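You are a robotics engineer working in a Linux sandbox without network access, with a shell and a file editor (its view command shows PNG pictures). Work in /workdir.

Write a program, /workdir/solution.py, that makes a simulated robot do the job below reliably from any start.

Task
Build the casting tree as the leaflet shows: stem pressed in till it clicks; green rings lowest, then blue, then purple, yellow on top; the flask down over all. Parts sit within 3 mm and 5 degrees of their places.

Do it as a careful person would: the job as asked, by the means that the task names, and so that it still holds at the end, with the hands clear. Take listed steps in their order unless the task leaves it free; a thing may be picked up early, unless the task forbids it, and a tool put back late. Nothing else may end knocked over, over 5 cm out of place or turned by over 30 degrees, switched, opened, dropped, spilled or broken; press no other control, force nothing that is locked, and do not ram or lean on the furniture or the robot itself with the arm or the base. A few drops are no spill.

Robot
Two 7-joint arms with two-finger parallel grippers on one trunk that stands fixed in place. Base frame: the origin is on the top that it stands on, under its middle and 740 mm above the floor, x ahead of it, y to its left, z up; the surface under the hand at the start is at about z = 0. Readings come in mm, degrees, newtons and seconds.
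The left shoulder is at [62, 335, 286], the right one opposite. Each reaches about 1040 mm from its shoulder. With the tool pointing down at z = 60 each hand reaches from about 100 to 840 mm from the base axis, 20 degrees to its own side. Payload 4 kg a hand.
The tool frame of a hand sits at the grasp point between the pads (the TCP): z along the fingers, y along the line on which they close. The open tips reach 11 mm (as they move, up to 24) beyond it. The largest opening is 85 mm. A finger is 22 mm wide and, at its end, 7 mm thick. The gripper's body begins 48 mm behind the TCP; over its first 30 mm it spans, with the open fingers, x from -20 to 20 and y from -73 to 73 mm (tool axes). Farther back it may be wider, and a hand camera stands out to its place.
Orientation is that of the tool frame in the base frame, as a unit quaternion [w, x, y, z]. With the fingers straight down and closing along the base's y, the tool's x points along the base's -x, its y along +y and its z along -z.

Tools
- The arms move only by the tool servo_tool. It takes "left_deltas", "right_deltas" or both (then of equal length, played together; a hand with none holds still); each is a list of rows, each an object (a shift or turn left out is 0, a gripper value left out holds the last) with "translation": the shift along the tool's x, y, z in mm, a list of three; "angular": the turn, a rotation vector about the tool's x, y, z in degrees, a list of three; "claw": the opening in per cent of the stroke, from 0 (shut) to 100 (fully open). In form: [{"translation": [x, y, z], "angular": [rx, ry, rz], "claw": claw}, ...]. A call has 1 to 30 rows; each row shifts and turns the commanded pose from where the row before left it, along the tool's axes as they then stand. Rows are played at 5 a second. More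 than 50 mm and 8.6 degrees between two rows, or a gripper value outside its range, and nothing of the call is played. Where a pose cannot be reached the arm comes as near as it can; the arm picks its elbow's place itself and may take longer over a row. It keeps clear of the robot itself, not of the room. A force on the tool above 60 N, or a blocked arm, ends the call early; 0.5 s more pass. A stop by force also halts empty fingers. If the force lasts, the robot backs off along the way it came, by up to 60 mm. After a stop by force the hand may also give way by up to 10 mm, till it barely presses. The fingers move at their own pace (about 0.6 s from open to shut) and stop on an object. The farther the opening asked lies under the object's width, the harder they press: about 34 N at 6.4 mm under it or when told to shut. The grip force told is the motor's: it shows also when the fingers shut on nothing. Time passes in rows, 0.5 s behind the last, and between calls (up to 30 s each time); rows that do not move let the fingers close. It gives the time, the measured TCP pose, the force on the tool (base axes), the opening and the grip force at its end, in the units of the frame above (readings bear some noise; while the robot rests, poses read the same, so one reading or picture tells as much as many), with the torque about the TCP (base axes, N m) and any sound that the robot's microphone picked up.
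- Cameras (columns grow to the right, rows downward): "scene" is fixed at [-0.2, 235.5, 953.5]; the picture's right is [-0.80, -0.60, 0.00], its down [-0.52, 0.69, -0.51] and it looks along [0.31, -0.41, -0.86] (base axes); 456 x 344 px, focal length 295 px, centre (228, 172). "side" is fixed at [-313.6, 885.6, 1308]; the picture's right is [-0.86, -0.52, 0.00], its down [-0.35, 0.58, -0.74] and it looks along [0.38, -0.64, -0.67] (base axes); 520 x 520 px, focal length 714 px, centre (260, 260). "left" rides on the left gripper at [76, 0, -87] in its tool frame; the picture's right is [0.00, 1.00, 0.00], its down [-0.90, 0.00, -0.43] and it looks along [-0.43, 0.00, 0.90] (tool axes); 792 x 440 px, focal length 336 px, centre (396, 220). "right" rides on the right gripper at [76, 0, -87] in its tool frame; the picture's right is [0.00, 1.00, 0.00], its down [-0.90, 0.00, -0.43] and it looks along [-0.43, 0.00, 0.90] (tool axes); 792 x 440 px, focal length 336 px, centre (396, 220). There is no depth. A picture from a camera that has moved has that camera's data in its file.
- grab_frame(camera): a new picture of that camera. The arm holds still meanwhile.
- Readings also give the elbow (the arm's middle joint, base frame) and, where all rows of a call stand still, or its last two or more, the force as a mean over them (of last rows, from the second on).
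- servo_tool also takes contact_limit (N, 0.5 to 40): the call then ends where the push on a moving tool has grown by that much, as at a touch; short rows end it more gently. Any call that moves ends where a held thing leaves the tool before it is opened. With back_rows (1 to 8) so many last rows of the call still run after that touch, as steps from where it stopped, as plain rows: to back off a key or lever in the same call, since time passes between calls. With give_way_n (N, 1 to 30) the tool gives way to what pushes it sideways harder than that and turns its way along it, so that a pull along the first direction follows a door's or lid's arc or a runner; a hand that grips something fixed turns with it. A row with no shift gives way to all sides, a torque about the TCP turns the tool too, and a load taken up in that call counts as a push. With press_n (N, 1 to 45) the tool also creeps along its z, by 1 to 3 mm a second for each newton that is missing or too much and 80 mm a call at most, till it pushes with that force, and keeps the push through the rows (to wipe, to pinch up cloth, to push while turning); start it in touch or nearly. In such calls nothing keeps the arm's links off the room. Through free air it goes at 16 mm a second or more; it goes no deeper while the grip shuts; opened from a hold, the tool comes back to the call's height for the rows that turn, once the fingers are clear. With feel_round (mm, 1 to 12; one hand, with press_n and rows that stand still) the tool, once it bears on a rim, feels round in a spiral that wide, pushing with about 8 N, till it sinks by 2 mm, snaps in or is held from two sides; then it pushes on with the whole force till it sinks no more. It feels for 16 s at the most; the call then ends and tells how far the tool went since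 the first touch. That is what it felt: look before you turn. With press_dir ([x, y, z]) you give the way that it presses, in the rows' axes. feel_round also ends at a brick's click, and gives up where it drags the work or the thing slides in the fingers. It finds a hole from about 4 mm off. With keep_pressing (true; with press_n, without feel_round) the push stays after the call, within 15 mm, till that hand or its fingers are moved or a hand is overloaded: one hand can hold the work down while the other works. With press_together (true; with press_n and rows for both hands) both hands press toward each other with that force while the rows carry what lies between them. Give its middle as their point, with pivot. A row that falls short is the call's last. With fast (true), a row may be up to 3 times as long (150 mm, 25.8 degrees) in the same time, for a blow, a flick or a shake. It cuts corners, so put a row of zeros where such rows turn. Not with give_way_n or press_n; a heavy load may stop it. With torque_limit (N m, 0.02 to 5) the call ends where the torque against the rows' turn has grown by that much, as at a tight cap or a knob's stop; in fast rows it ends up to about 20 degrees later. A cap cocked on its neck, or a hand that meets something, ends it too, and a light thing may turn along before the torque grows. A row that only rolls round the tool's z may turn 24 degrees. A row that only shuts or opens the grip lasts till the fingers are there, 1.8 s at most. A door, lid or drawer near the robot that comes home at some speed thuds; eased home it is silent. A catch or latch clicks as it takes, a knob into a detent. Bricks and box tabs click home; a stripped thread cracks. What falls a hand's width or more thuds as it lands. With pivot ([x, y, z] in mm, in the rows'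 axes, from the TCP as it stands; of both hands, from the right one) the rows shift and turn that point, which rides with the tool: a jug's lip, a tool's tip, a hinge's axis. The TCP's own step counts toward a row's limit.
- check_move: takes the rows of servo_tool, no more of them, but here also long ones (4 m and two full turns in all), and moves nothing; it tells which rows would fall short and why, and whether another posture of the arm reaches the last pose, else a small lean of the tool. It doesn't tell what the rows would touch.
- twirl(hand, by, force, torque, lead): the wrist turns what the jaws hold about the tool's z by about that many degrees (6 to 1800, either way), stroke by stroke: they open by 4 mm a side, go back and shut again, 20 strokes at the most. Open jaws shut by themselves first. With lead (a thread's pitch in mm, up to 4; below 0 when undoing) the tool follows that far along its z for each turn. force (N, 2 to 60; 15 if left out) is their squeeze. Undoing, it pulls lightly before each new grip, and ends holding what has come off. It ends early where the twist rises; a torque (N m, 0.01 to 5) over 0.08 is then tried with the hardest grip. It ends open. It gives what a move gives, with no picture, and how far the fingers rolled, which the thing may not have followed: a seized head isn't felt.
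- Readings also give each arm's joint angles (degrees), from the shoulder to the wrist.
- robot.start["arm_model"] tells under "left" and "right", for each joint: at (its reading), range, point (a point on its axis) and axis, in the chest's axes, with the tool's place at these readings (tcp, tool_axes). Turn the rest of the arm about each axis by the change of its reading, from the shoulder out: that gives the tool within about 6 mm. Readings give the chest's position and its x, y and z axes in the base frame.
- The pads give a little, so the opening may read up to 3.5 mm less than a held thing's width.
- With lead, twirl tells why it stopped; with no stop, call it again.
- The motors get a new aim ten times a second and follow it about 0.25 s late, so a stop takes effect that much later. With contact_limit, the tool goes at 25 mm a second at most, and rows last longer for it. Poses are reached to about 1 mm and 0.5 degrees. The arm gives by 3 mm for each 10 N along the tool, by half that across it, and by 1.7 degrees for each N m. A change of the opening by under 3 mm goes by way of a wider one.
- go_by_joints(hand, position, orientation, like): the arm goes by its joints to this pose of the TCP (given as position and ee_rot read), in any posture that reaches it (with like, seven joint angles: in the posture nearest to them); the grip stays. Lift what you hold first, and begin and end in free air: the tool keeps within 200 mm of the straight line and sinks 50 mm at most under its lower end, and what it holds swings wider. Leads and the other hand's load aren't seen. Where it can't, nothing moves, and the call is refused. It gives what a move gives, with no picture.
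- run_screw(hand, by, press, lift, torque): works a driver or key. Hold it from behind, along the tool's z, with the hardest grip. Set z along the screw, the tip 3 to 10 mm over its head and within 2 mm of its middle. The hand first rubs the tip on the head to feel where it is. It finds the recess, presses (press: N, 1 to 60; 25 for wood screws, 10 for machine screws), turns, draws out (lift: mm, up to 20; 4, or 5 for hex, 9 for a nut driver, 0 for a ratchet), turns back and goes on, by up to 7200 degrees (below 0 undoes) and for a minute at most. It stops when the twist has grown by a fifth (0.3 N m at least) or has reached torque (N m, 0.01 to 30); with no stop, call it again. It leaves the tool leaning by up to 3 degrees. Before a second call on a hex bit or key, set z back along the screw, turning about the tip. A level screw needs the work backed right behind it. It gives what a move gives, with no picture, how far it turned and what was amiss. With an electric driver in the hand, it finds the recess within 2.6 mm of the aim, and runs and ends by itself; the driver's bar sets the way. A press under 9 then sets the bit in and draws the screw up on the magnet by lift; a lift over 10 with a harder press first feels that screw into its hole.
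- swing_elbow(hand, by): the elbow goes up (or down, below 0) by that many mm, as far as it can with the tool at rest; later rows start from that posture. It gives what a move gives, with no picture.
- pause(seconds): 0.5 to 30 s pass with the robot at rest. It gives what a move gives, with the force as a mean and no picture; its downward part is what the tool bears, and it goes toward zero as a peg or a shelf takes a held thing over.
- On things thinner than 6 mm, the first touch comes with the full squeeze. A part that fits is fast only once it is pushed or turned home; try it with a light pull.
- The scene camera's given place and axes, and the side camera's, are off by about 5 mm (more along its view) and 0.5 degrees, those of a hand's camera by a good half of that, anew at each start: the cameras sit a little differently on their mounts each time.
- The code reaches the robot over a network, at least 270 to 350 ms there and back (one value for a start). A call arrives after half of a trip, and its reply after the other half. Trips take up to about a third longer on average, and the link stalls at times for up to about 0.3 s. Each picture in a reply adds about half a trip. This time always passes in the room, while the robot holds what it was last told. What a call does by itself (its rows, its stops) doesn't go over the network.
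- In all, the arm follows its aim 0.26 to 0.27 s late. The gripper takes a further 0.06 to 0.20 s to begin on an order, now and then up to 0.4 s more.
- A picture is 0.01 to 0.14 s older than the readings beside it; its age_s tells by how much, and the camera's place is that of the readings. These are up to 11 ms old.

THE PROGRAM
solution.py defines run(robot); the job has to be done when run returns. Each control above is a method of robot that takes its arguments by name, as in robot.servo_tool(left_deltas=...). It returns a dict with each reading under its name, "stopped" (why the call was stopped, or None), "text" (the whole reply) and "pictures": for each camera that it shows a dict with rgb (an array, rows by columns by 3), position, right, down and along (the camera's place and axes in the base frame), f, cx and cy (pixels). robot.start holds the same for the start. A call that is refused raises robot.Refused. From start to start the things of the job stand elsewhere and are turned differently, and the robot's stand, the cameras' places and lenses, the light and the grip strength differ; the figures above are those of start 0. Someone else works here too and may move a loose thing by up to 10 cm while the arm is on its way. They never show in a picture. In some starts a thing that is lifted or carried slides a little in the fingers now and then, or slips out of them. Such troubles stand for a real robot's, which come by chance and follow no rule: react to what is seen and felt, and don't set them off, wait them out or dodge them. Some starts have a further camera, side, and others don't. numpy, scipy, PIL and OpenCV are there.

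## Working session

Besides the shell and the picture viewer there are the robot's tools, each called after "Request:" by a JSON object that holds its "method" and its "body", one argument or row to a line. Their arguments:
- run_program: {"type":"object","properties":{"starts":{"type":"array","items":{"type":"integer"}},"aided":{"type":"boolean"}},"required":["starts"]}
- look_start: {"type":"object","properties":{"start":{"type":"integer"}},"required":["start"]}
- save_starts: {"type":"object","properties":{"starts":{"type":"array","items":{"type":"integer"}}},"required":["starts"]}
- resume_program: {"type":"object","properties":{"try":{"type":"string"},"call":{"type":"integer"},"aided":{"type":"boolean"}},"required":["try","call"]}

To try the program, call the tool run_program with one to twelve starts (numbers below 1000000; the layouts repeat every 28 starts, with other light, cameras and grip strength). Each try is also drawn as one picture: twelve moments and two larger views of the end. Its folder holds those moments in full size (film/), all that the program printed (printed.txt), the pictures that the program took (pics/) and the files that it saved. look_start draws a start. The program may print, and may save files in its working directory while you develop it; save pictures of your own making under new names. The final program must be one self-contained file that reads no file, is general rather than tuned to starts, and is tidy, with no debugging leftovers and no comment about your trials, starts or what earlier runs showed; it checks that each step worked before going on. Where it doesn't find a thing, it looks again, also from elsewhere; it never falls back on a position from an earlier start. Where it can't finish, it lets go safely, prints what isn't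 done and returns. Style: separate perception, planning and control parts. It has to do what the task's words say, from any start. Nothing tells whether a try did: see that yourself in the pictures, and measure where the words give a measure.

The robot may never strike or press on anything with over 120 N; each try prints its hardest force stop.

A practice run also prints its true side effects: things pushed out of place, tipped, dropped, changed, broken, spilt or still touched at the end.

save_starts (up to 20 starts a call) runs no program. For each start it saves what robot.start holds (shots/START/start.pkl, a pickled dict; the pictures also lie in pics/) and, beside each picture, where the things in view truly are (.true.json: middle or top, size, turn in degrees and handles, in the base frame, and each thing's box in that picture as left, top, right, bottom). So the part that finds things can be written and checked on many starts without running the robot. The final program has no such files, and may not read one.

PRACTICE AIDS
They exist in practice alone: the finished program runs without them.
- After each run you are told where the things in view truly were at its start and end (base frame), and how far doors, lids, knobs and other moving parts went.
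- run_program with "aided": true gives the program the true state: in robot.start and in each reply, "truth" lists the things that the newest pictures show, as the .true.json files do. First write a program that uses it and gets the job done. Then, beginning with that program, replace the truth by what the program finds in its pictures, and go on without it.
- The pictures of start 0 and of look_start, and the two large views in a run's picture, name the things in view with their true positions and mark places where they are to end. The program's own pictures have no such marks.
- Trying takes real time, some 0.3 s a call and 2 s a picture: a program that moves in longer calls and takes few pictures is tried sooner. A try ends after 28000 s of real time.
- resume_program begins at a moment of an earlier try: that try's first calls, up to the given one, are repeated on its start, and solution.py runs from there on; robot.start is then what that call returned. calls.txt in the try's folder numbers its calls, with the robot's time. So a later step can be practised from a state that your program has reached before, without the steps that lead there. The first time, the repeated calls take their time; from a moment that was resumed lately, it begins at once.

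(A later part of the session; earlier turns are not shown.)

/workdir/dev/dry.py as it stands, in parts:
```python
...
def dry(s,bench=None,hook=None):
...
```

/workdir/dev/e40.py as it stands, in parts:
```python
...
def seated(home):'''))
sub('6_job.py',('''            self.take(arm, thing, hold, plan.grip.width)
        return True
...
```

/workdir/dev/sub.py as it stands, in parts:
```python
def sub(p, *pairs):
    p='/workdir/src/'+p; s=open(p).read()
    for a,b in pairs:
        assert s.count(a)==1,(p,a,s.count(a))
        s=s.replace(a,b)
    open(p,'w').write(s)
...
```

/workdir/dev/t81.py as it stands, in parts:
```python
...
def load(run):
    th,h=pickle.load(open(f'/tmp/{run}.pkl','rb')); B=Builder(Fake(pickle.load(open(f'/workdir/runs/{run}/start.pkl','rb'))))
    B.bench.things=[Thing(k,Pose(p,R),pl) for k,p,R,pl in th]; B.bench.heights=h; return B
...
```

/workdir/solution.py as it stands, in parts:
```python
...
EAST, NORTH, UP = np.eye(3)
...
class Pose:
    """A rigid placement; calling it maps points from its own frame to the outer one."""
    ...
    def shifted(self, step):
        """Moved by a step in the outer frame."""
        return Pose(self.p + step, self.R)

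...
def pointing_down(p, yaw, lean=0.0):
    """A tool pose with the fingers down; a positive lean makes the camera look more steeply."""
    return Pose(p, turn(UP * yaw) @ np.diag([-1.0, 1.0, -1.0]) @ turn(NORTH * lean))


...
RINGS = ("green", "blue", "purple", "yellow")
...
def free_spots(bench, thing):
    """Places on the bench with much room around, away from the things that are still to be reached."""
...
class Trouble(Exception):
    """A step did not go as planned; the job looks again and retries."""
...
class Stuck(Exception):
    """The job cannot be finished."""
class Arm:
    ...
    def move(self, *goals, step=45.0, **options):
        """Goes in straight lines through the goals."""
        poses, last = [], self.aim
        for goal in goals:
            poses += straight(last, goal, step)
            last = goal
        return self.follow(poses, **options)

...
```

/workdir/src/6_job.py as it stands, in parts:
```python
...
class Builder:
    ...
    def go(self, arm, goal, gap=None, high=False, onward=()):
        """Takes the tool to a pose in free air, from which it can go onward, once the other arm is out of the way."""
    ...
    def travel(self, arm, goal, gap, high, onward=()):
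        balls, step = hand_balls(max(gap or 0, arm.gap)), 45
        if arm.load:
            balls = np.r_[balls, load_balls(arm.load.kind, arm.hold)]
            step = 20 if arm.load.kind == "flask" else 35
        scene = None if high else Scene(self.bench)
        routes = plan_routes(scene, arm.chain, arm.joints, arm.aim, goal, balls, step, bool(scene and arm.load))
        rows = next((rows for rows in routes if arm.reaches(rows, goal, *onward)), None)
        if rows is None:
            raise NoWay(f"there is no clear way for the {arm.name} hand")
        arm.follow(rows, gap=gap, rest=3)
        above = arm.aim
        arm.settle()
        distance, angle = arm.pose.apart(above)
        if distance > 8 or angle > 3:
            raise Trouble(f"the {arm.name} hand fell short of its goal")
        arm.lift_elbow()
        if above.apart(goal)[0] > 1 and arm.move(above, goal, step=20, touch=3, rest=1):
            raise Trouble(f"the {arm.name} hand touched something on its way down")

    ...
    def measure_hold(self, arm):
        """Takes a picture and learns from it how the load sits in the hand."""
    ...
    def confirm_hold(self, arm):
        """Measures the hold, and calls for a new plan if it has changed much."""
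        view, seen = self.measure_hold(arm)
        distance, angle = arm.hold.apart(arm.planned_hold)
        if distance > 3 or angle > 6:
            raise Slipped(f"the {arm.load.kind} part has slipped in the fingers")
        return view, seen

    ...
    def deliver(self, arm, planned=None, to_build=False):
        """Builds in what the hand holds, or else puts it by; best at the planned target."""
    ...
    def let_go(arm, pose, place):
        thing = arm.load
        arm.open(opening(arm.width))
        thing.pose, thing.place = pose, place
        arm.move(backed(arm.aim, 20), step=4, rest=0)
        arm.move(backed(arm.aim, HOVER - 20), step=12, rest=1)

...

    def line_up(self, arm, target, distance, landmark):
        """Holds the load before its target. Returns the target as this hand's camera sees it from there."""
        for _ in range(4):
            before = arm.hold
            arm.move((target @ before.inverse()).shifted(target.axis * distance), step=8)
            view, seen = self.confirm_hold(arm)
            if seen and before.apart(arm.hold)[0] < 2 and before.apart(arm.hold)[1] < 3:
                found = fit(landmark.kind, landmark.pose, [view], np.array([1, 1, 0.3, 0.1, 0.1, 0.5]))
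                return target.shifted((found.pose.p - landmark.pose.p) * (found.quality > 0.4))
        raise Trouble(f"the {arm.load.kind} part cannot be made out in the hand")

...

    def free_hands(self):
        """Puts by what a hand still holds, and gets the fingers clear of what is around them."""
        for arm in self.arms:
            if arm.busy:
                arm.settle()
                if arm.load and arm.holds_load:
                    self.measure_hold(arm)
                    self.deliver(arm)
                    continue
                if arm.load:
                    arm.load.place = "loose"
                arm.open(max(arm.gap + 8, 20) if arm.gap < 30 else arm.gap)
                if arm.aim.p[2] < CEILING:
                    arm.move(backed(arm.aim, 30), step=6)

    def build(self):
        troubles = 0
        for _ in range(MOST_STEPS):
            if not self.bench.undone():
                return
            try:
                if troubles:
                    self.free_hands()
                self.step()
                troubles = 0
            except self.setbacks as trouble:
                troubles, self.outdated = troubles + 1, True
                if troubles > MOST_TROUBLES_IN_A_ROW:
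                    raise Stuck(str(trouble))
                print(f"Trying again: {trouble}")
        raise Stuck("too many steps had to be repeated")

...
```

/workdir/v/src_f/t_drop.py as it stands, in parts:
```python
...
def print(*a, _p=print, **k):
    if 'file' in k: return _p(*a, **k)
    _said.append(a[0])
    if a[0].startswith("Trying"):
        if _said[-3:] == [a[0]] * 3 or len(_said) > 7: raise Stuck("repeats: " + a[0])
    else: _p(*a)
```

View /workdir/v/a.png

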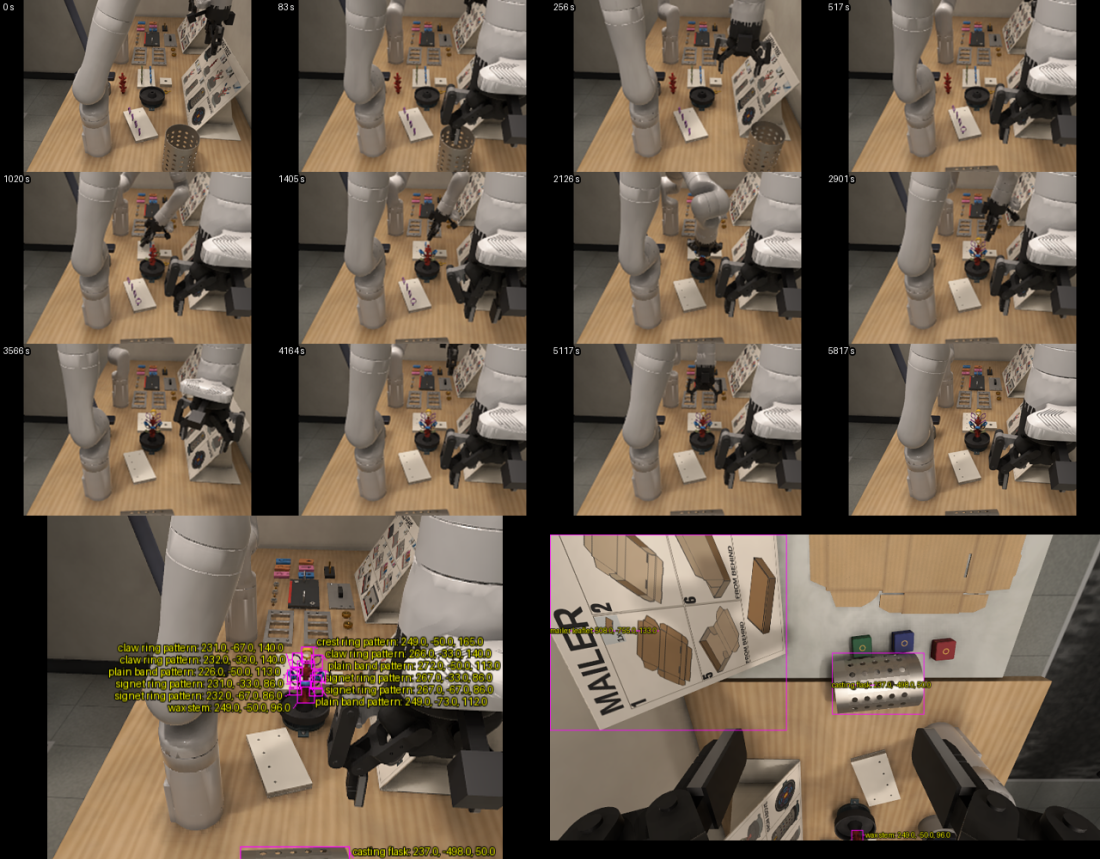

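```bash
cd /workdir/dev; cat > e41.py <<'E'
from sub import *
sub('6_job.py',('''    def line_up(self''','''    def shed(self, arm):
        """Lets go of a ring that sits in the hand in an unknown way, low over a free spot, to find it there anew."""
        for spot, yaw in itertools.product(free_spots(self.bench, arm.load), (180, 135, 225, 90, 270)):
            with contextlib.suppress(NoWay):
                self.go(arm, pointing_down(spot + UP * 75, -arm.side * yaw))
                arm.move(arm.aim.shifted(-UP * 48), step=2, touch=2)
                return self.let_go(arm, Pose(spot), "loose")
        raise Trouble(f"there is no place to lay the {arm.load.kind} ring down")

    def line_up(self'''),
('''    def free_hands(self):''','''    def free_hands(self, last_resort):'''),
('''                    self.measure_hold(arm)
                    self.deliver(arm)''','''                    self.measure_hold(arm)
                    (self.shed if last_resort and arm.load.kind in RINGS else self.deliver)(arm)'''),
('''                if troubles:
                    self.free_hands()''','''                if troubles:
                    self.free_hands(last_resort=troubles > 2)'''),
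('''                if arm.load:
                    self.free_hands()''','''                if arm.load:
                    self.free_hands(last_resort=True)'''))
E
python3 e41.py; cd ..; ./mk.sh final; awk 'length>120' solution.py | wc -l; cp solution.py v/final_f.py; cd dev; cat > t98.py <<'E'
from dry import *
def hook(B):
    lu,sh=B.line_up,B.shed; st={'n':0}
    def line_up(arm,*a):
        if arm.load.kind=='green' and not st['n']: raise Trouble('unseen')
        return lu(arm,*a)
    def shed(arm):
        sh(arm); st['n']=1; print('SHED ok',arm.aim.p.round(),arm.load); raise Stuck('test over')
    B.line_up,B.shed=line_up,shed
dry(7,hook=hook)
E
export OMP_NUM_THREADS=1 OPENBLAS_NUM_THREADS=1; timeout 60 python3 t98.py 2>&1 | tail -8
```

```text
2032 solution.py
0
Trying again: unseen
Trying again: unseen
Trying again: unseen
SHED ok [ 535. -190.   92.] None
STUCK test over
7 sl1 gl5 short 0 sim 266 cpu 10
```

Request:
{"method": "run_program", "body": {
  "starts": [472,473,474,475,476,477,478,479],
  "aided": false
}}

```text
start 472: the program ran to its end; ended at 1496 s after 847 calls; force stops 0; side effects: none; picture: runs/034_start472/film.png
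truly, at the start (base frame, mm): signet ring pattern middle [178.0, 212.0, 26.0], turned -74.0 degrees; signet ring pattern middle [184.0, 171.0, 26.0], turned -86.0 degrees; signet ring pattern middle [190.0, 129.0, 26.0], turned -78.0 degrees; signet ring pattern middle [197.0, 88.0, 26.0], turned -90.0 degrees; plain band pattern middle [223.0, 219.0, 25.0], turned -74.0 degrees; plain band pattern middle [229.0, 178.0, 25.0], turned -86.0 degrees; plain band pattern middle [236.0, 136.0, 25.0], turned -78.0 degrees; plain band pattern middle [242.0, 95.0, 25.0], turned -90.0 degrees; claw ring pattern middle [318.0, -175.0, 26.0], turned -101.0 degrees; claw ring pattern middle [305.0, -216.0, 26.0], turned -113.0 degrees; claw ring pattern middle [293.0, -256.0, 26.0], turned -105.0 degrees; claw ring pattern middle [280.0, -296.0, 26.0], turned -117.0 degrees; crest ring pattern middle [533.0, -233.0, 4.0], turned -43.0 degrees; casting flask middle [559.0, -374.0, 76.0], turned 80.0 degrees; wax stem middle [209.0, -120.0, 58.0], turned -138.0 degrees; stem rest middle [419.0, 100.0, 9.0], turned -90.0 degrees
truly, at the end (base frame, mm): signet ring pattern middle [366.0, -67.0, 86.0], turned 46.0 degrees; signet ring pattern middle [332.0, -68.0, 86.0], turned -43.0 degrees; signet ring pattern middle [332.0, -32.0, 86.0], turned -135.0 degrees; signet ring pattern middle [366.0, -32.0, 86.0], turned 137.0 degrees; plain band pattern middle [326.0, -50.0, 112.0], turned 91.0 degrees; plain band pattern middle [373.0, -50.0, 112.0], turned 92.0 degrees; plain band pattern middle [349.0, -73.0, 113.0], turned -179.0 degrees; plain band pattern middle [349.0, -26.0, 113.0], turned -179.0 degrees; claw ring pattern middle [366.0, -67.0, 140.0], turned 44.0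 degrees; claw ring pattern middle [366.0, -32.0, 140.0], turned 136.0 degrees; claw ring pattern middle [332.0, -32.0, 140.0], turned -136.0 degrees; claw ring pattern middle [332.0, -67.0, 140.0], turned -44.0 degrees; crest ring pattern middle [349.0, -50.0, 165.0], turned -180.0 degrees; casting flask middle [348.0, -50.0, 110.0], turned 156.0 degrees; wax stem middle [349.0, -50.0, 96.0], turned 90.0 degrees; green case middle [359.0, -555.0, 13.0], turned -87.0 degrees
The casting tree is built.

start 473: the program ran to its end; ended at 1524 s after 851 calls; force stops 0; side effects: none; picture: runs/034_start473/film.png
truly, at the start (base frame, mm): signet ring pattern middle [217.0, 132.0, 26.0], turned -93.0 degrees; signet ring pattern middle [210.0, 91.0, 26.0], turned -105.0 degrees; signet ring pattern middle [203.0, 50.0, 26.0], turned -97.0 degrees; signet ring pattern middle [196.0, 8.0, 26.0], turned -109.0 degrees; plain band pattern middle [262.0, 124.0, 25.0], turned -93.0 degrees; plain band pattern middle [255.0, 83.0, 25.0], turned -105.0 degrees; plain band pattern middle [248.0, 42.0, 25.0], turned -97.0 degrees; plain band pattern middle [241.0, 0.0, 25.0], turned -109.0 degrees; claw ring pattern middle [141.0, -132.0, 26.0], turned -63.0 degrees; claw ring pattern middle [155.0, -171.0, 26.0], turned -75.0 degrees; claw ring pattern middle [170.0, -211.0, 26.0], turned -67.0 degrees; claw ring pattern middle [184.0, -250.0, 26.0], turned -79.0 degrees; crest ring pattern middle [444.0, -195.0, 4.0], turned -117.0 degrees; casting flask middle [446.0, -291.0, 76.0], turned 83.0 degrees; wax stem middle [461.0, -100.0, 58.0], turned 170.0 degrees; casting tree leaflet middle [623.0, -6.0, 133.0], turned -90.0 degrees
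truly, at the end (base frame, mm): signet ring pattern middle [332.0, -68.0, 86.0], turned -43.0 degrees; signet ring pattern middle [366.0, -68.0, 86.0], turned -137.0 degrees; signet ring pattern middle [332.0, -33.0, 86.0], turned -135.0 degrees; signet ring pattern middle [366.0, -32.0, 86.0], turned 137.0 degrees; plain band pattern middle [326.0, -50.0, 112.0], turned -90.0 degrees; plain band pattern middle [349.0, -73.0, 113.0], turned -178.0 degrees; plain band pattern middle [349.0, -26.0, 113.0], turned -180.0 degrees; plain band pattern middle [373.0, -50.0, 112.0], turned -90.0 degrees; claw ring pattern middle [366.0, -32.0, 140.0], turned 136.0 degrees; claw ring pattern middle [332.0, -67.0, 140.0], turned -44.0 degrees; claw ring pattern middle [332.0, -32.0, 140.0], turned -136.0 degrees; claw ring pattern middle [366.0, -67.0, 140.0], turned 45.0 degrees; crest ring pattern middle [349.0, -50.0, 165.0], turned -179.0 degrees; casting flask middle [348.0, -50.0, 110.0], turned -97.0 degrees; wax stem middle [349.0, -50.0, 96.0], turned 90.0 degrees; green case middle [359.0, -555.0, 13.0], turned -87.0 degrees
The casting tree is built.

start 474: the program ran to its end; ended at 1495 s after 851 calls; force stops 0; side effects: none; picture: runs/034_start474/film.png
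truly, at the start (base frame, mm): signet ring pattern middle [160.0, 172.0, 26.0], turned -85.0 degrees; signet ring pattern middle [159.0, 130.0, 26.0], turned -97.0 degrees; signet ring pattern middle [157.0, 88.0, 26.0], turned -89.0 degrees; signet ring pattern middle [155.0, 46.0, 26.0], turned -101.0 degrees; plain band pattern middle [206.0, 170.0, 25.0], turned -85.0 degrees; plain band pattern middle [205.0, 128.0, 25.0], turned -97.0 degrees; plain band pattern middle [203.0, 86.0, 25.0], turned -89.0 degrees; plain band pattern middle [201.0, 44.0, 25.0], turned -101.0 degrees; claw ring pattern middle [248.0, -175.0, 26.0], turned -79.0 degrees; claw ring pattern middle [251.0, -217.0, 26.0], turned -91.0 degrees; claw ring pattern middle [254.0, -259.0, 26.0], turned -83.0 degrees; claw ring pattern middle [257.0, -301.0, 26.0], turned -95.0 degrees; crest ring pattern middle [116.0, -137.0, 4.0], turned 73.0 degrees; casting flask middle [436.0, -311.0, 76.0], turned -95.0 degrees; wax stem middle [333.0, 120.0, 58.0], turned -71.0 degrees; stem rest middle [419.0, 100.0, 9.0], turned -90.0 degrees
truly, at the end (base frame, mm): signet ring pattern middle [367.0, -67.0, 86.0], turned 47.0 degrees; signet ring pattern middle [331.0, -33.0, 86.0], turned -133.0 degrees; signet ring pattern middle [332.0, -67.0, 86.0], turned -45.0 degrees; signet ring pattern middle [367.0, -33.0, 86.0], turned 133.0 degrees; plain band pattern middle [372.0, -50.0, 113.0], turned -91.0 degrees; plain band pattern middle [349.0, -26.0, 112.0], turned -180.0 degrees; plain band pattern middle [326.0, -50.0, 113.0], turned 91.0 degrees; plain band pattern middle [349.0, -73.0, 112.0], turned 0.0 degrees; claw ring pattern middle [332.0, -67.0, 140.0], turned -46.0 degrees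; claw ring pattern middle [332.0, -33.0, 140.0], turned -134.0 degrees; claw ring pattern middle [366.0, -67.0, 140.0], turned 46.0 degrees; claw ring pattern middle [366.0, -33.0, 140.0], turned 135.0 degrees; crest ring pattern middle [349.0, -50.0, 165.0], turned 1.0 degrees; casting flask middle [349.0, -51.0, 110.0], turned 176.0 degrees; wax stem middle [349.0, -50.0, 96.0], turned -180.0 degrees; green case middle [359.0, -555.0, 13.0], turned -87.0 degrees
The casting tree is built.

start 475: the program ran to its end; ended at 1508 s after 834 calls; force stops 0; side effects: none; picture: runs/034_start475/film.png
truly, at the start (base frame, mm): signet ring pattern middle [215.0, 342.0, 26.0], turned -95.0 degrees; signet ring pattern middle [206.0, 301.0, 26.0], turned -107.0 degrees; signet ring pattern middle [197.0, 260.0, 26.0], turned -99.0 degrees; signet ring pattern middle [188.0, 219.0, 26.0], turned -111.0 degrees; plain band pattern middle [260.0, 332.0, 25.0], turned -95.0 degrees; plain band pattern middle [251.0, 291.0, 25.0], turned -107.0 degrees; plain band pattern middle [242.0, 250.0, 25.0], turned -99.0 degrees; plain band pattern middle [233.0, 209.0, 25.0], turned -111.0 degrees; claw ring pattern middle [207.0, -29.0, 26.0], turned -74.0 degrees; claw ring pattern middle [213.0, -70.0, 26.0], turned -86.0 degrees; claw ring pattern middle [219.0, -112.0, 26.0], turned -78.0 degrees; claw ring pattern middle [226.0, -153.0, 26.0], turned -90.0 degrees; crest ring pattern middle [162.0, -260.0, 4.0], turned 110.0 degrees; casting flask middle [438.0, -111.0, 76.0], turned -111.0 degrees; wax stem middle [231.0, 114.0, 58.0], turned -141.0 degrees; window frame middle [389.0, 495.0, 6.0], turned -90.0 degrees
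truly, at the end (base frame, mm): signet ring pattern middle [366.0, 68.0, 86.0], turned 137.0 degrees; signet ring pattern middle [332.0, 32.0, 86.0], turned -43.0 degrees; signet ring pattern middle [366.0, 32.0, 86.0], turned 43.0 degrees; signet ring pattern middle [332.0, 68.0, 86.0], turned -136.0 degrees; plain band pattern middle [325.0, 50.0, 112.0], turned -92.0 degrees; plain band pattern middle [372.0, 50.0, 112.0], turned 90.0 degrees; plain band pattern middle [349.0, 27.0, 113.0], turned 1.0 degrees; plain band pattern middle [349.0, 74.0, 113.0], turned -179.0 degrees; claw ring pattern middle [366.0, 67.0, 140.0], turned -45.0 degrees; claw ring pattern middle [332.0, 68.0, 140.0], turned -136.0 degrees; claw ring pattern middle [332.0, 33.0, 140.0], turned 135.0 degrees; claw ring pattern middle [366.0, 33.0, 140.0], turned 44.0 degrees; crest ring pattern middle [349.0, 50.0, 165.0], turned 179.0 degrees; casting flask middle [348.0, 49.0, 110.0], turned 159.0 degrees; wax stem middle [349.0, 50.0, 96.0], turned 90.0 degrees; window frame middle [389.0, 495.0, 6.0], turned -90.0 degrees
The casting tree is built.

start 476: the program ran to its end; ended at 1493 s after 851 calls; force stops 0; side effects: none; picture: runs/034_start476/film.png
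truly, at the start (base frame, mm): signet ring pattern middle [184.0, 71.0, 26.0], turned -97.0 degrees; signet ring pattern middle [174.0, 30.0, 26.0], turned -109.0 degrees; signet ring pattern middle [164.0, -11.0, 26.0], turned -101.0 degrees; signet ring pattern middle [154.0, -52.0, 26.0], turned -113.0 degrees; plain band pattern middle [229.0, 60.0, 25.0], turned -97.0 degrees; plain band pattern middle [219.0, 19.0, 25.0], turned -109.0 degrees; plain band pattern middle [209.0, -22.0, 25.0], turned -101.0 degrees; plain band pattern middle [199.0, -63.0, 25.0], turned -113.0 degrees; claw ring pattern middle [285.0, -270.0, 26.0], turned -80.0 degrees; claw ring pattern middle [287.0, -312.0, 26.0], turned -92.0 degrees; claw ring pattern middle [290.0, -354.0, 26.0], turned -84.0 degrees; claw ring pattern middle [292.0, -396.0, 26.0], turned -96.0 degrees; crest ring pattern middle [161.0, -209.0, 4.0], turned -85.0 degrees; casting flask middle [492.0, -448.0, 76.0], turned 159.0 degrees; wax stem middle [412.0, -265.0, 58.0], turned -146.0 degrees; casting tree leaflet middle [593.0, -40.0, 133.0], turned -98.0 degrees
truly, at the end (base frame, mm): signet ring pattern middle [366.0, -132.0, 86.0], turned 137.0 degrees; signet ring pattern middle [332.0, -132.0, 86.0], turned -137.0 degrees; signet ring pattern middle [366.0, -167.0, 86.0], turned 45.0 degrees; signet ring pattern middle [332.0, -168.0, 86.0], turned -43.0 degrees; plain band pattern middle [349.0, -173.0, 113.0], turned 0.0 degrees; plain band pattern middle [349.0, -127.0, 113.0], turned -1.0 degrees; plain band pattern middle [372.0, -150.0, 112.0], turned 90.0 degrees; plain band pattern middle [326.0, -150.0, 112.0], turned -90.0 degrees; claw ring pattern middle [366.0, -133.0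, 140.0], turned 136.0 degrees; claw ring pattern middle [332.0, -133.0, 140.0], turned -136.0 degrees; claw ring pattern middle [332.0, -167.0, 140.0], turned -44.0 degrees; claw ring pattern middle [366.0, -168.0, 140.0], turned 44.0 degrees; crest ring pattern middle [348.0, -149.0, 165.0], turned -2.0 degrees; casting flask middle [350.0, -150.0, 110.0], turned 131.0 degrees; wax stem middle [349.0, -150.0, 96.0], turned -90.0 degrees; green case middle [359.0, -655.0, 13.0], turned -87.0 degrees
The casting tree is built.

start 477: the program ran to its end; ended at 1740 s after 995 calls; force stops 0; side effects: none; picture: runs/034_start477/film.png
truly, at the start (base frame, mm): signet ring pattern middle [184.0, 117.0, 26.0], turned -91.0 degrees; signet ring pattern middle [179.0, 75.0, 26.0], turned -103.0 degrees; signet ring pattern middle [173.0, 34.0, 26.0], turned -95.0 degrees; signet ring pattern middle [168.0, -8.0, 26.0], turned -107.0 degrees; plain band pattern middle [230.0, 111.0, 25.0], turned -91.0 degrees; plain band pattern middle [224.0, 69.0, 25.0], turned -103.0 degrees; plain band pattern middle [219.0, 28.0, 25.0], turned -95.0 degrees; plain band pattern middle [213.0, -14.0, 25.0], turned -107.0 degrees; claw ring pattern middle [315.0, -219.0, 26.0], turned -106.0 degrees; claw ring pattern middle [298.0, -258.0, 26.0], turned -118.0 degrees; claw ring pattern middle [282.0, -296.0, 26.0], turned -110.0 degrees; claw ring pattern middle [265.0, -335.0, 26.0], turned -122.0 degrees; crest ring pattern middle [371.0, -160.0, 4.0], turned 95.0 degrees; casting flask middle [486.0, -365.0, 76.0], turned 53.0 degrees; wax stem middle [169.0, -160.0, 58.0], turned -176.0 degrees; stem rest middle [419.0, 100.0, 9.0], turned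 -90.0 degrees
truly, at the end (base frame, mm): signet ring pattern middle [366.0, -33.0, 86.0], turned 134.0 degrees; signet ring pattern middle [367.0, -66.0, 86.0], turned -133.0 degrees; signet ring pattern middle [332.0, -32.0, 86.0], turned -136.0 degrees; signet ring pattern middle [332.0, -67.0, 86.0], turned -45.0 degrees; plain band pattern middle [326.0, -50.0, 113.0], turned -90.0 degrees; plain band pattern middle [349.0, -73.0, 112.0], turned -179.0 degrees; plain band pattern middle [372.0, -49.0, 113.0], turned 90.0 degrees; plain band pattern middle [349.0, -26.0, 112.0], turned 1.0 degrees; claw ring pattern middle [366.0, -67.0, 140.0], turned 46.0 degrees; claw ring pattern middle [366.0, -33.0, 140.0], turned 135.0 degrees; claw ring pattern middle [332.0, -33.0, 140.0], turned -134.0 degrees; claw ring pattern middle [332.0, -67.0, 140.0], turned -46.0 degrees; crest ring pattern middle [349.0, -48.0, 165.0], turned 179.0 degrees; casting flask middle [348.0, -50.0, 110.0], turned -36.0 degrees; wax stem middle [349.0, -50.0, 96.0], turned -180.0 degrees; green case middle [359.0, -555.0, 13.0], turned -87.0 degrees
The casting tree is built.

start 478: the program ran to its end; ended at 1664 s after 935 calls; force stops 0; side effects: none; picture: runs/034_start478/film.png
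truly, at the start (base frame, mm): signet ring pattern middle [152.0, 87.0, 26.0], turned -54.0 degrees; signet ring pattern middle [172.0, 50.0, 26.0], turned -66.0 degrees; signet ring pattern middle [193.0, 14.0, 26.0], turned -58.0 degrees; signet ring pattern middle [214.0, -23.0, 26.0], turned -70.0 degrees; plain band pattern middle [192.0, 109.0, 25.0], turned -54.0 degrees; plain band pattern middle [213.0, 73.0, 25.0], turned -66.0 degrees; plain band pattern middle [233.0, 36.0, 25.0], turned -58.0 degrees; plain band pattern middle [254.0, 0.0, 25.0], turned -70.0 degrees; claw ring pattern middle [319.0, -293.0, 26.0], turned -57.0 degrees; claw ring pattern middle [338.0, -330.0, 26.0], turned -69.0 degrees; claw ring pattern middle [357.0, -368.0, 26.0], turned -61.0 degrees; claw ring pattern middle [376.0, -405.0, 26.0], turned -73.0 degrees; crest ring pattern middle [453.0, -189.0, 4.0], turned 1.0 degrees; casting flask middle [329.0, -510.0, 76.0], turned 92.0 degrees; wax stem middle [443.0, -113.0, 58.0], turned -138.0 degrees; drilled block middle [368.0, -339.0, 8.0], turned -64.0 degrees
truly, at the end (base frame, mm): signet ring pattern middle [366.0, -167.0, 86.0], turned 45.0 degrees; signet ring pattern middle [331.0, -133.0, 86.0], turned -133.0 degrees; signet ring pattern middle [366.0, -133.0, 86.0], turned -45.0 degrees; signet ring pattern middle [331.0, -166.0, 86.0], turned -47.0 degrees; plain band pattern middle [349.0, -173.0, 112.0], turned 2.0 degrees; plain band pattern middle [349.0, -126.0, 112.0], turned 1.0 degrees; plain band pattern middle [372.0, -150.0, 113.0], turned 93.0 degrees; plain band pattern middle [326.0, -150.0, 113.0], turned -92.0 degrees; claw ring pattern middle [367.0, -133.0, 140.0], turned 134.0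 degrees; claw ring pattern middle [332.0, -167.0, 140.0], turned -46.0 degrees; claw ring pattern middle [366.0, -167.0, 140.0], turned 46.0 degrees; claw ring pattern middle [332.0, -133.0, 140.0], turned -134.0 degrees; crest ring pattern middle [349.0, -151.0, 165.0], turned 1.0 degrees; casting flask middle [349.0, -149.0, 110.0], turned -147.0 degrees; wax stem middle [349.0, -150.0, 96.0], turned 0.0 degrees; green case middle [359.0, -655.0, 13.0], turned -87.0 degrees
The casting tree is built.

start 479: the program ran to its end; ended at 1631 s after 944 calls; force stops 0; side effects: none; picture: runs/034_start479/film.png
truly, at the start (base frame, mm): signet ring pattern middle [231.0, 238.0, 26.0], turned -108.0 degrees; signet ring pattern middle [213.0, 200.0, 26.0], turned -120.0 degrees; signet ring pattern middle [195.0, 162.0, 26.0], turned -112.0 degrees; signet ring pattern middle [177.0, 124.0, 26.0], turned -124.0 degrees; plain band pattern middle [272.0, 218.0, 25.0], turned -108.0 degrees; plain band pattern middle [254.0, 180.0, 25.0], turned -120.0 degrees; plain band pattern middle [236.0, 142.0, 25.0], turned -112.0 degrees; plain band pattern middle [218.0, 104.0, 25.0], turned -124.0 degrees; claw ring pattern middle [208.0, -121.0, 26.0], turned -96.0 degrees; claw ring pattern middle [198.0, -162.0, 26.0], turned -108.0 degrees; claw ring pattern middle [189.0, -203.0, 26.0], turned -100.0 degrees; claw ring pattern middle [179.0, -243.0, 26.0], turned -112.0 degrees; crest ring pattern middle [597.0, -273.0, 4.0], turned -22.0 degrees; casting flask middle [415.0, -383.0, 76.0], turned 22.0 degrees; wax stem middle [313.0, 28.0, 58.0], turned -44.0 degrees; stem rest middle [419.0, 100.0, 9.0], turned -90.0 degrees
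truly, at the end (base frame, mm): signet ring pattern middle [331.0, -67.0, 86.0], turned -47.0 degrees; signet ring pattern middle [366.0, -33.0, 86.0], turned 135.0 degrees; signet ring pattern middle [367.0, -67.0, 86.0], turned 47.0 degrees; signet ring pattern middle [331.0, -33.0, 86.0], turned -133.0 degrees; plain band pattern middle [349.0, -73.0, 112.0], turned 0.0 degrees; plain band pattern middle [326.0, -50.0, 113.0], turned -90.0 degrees; plain band pattern middle [349.0, -26.0, 112.0], turned 179.0 degrees; plain band pattern middle [372.0, -50.0, 113.0], turned 92.0 degrees; claw ring pattern middle [367.0, -33.0, 140.0], turned 134.0 degrees; claw ring pattern middle [332.0, -67.0, 140.0], turned 134.0 degrees; claw ring pattern middle [332.0, -33.0, 140.0], turned 46.0 degrees; claw ring pattern middle [366.0, -67.0, 140.0], turned 46.0 degrees; crest ring pattern middle [349.0, -50.0, 165.0], turned 179.0 degrees; casting flask middle [348.0, -51.0, 110.0], turned -69.0 degrees; wax stem middle [349.0, -50.0, 96.0], turned 0.0 degrees; green case middle [359.0, -555.0, 13.0], turned -87.0 degrees
The casting tree is built.
```

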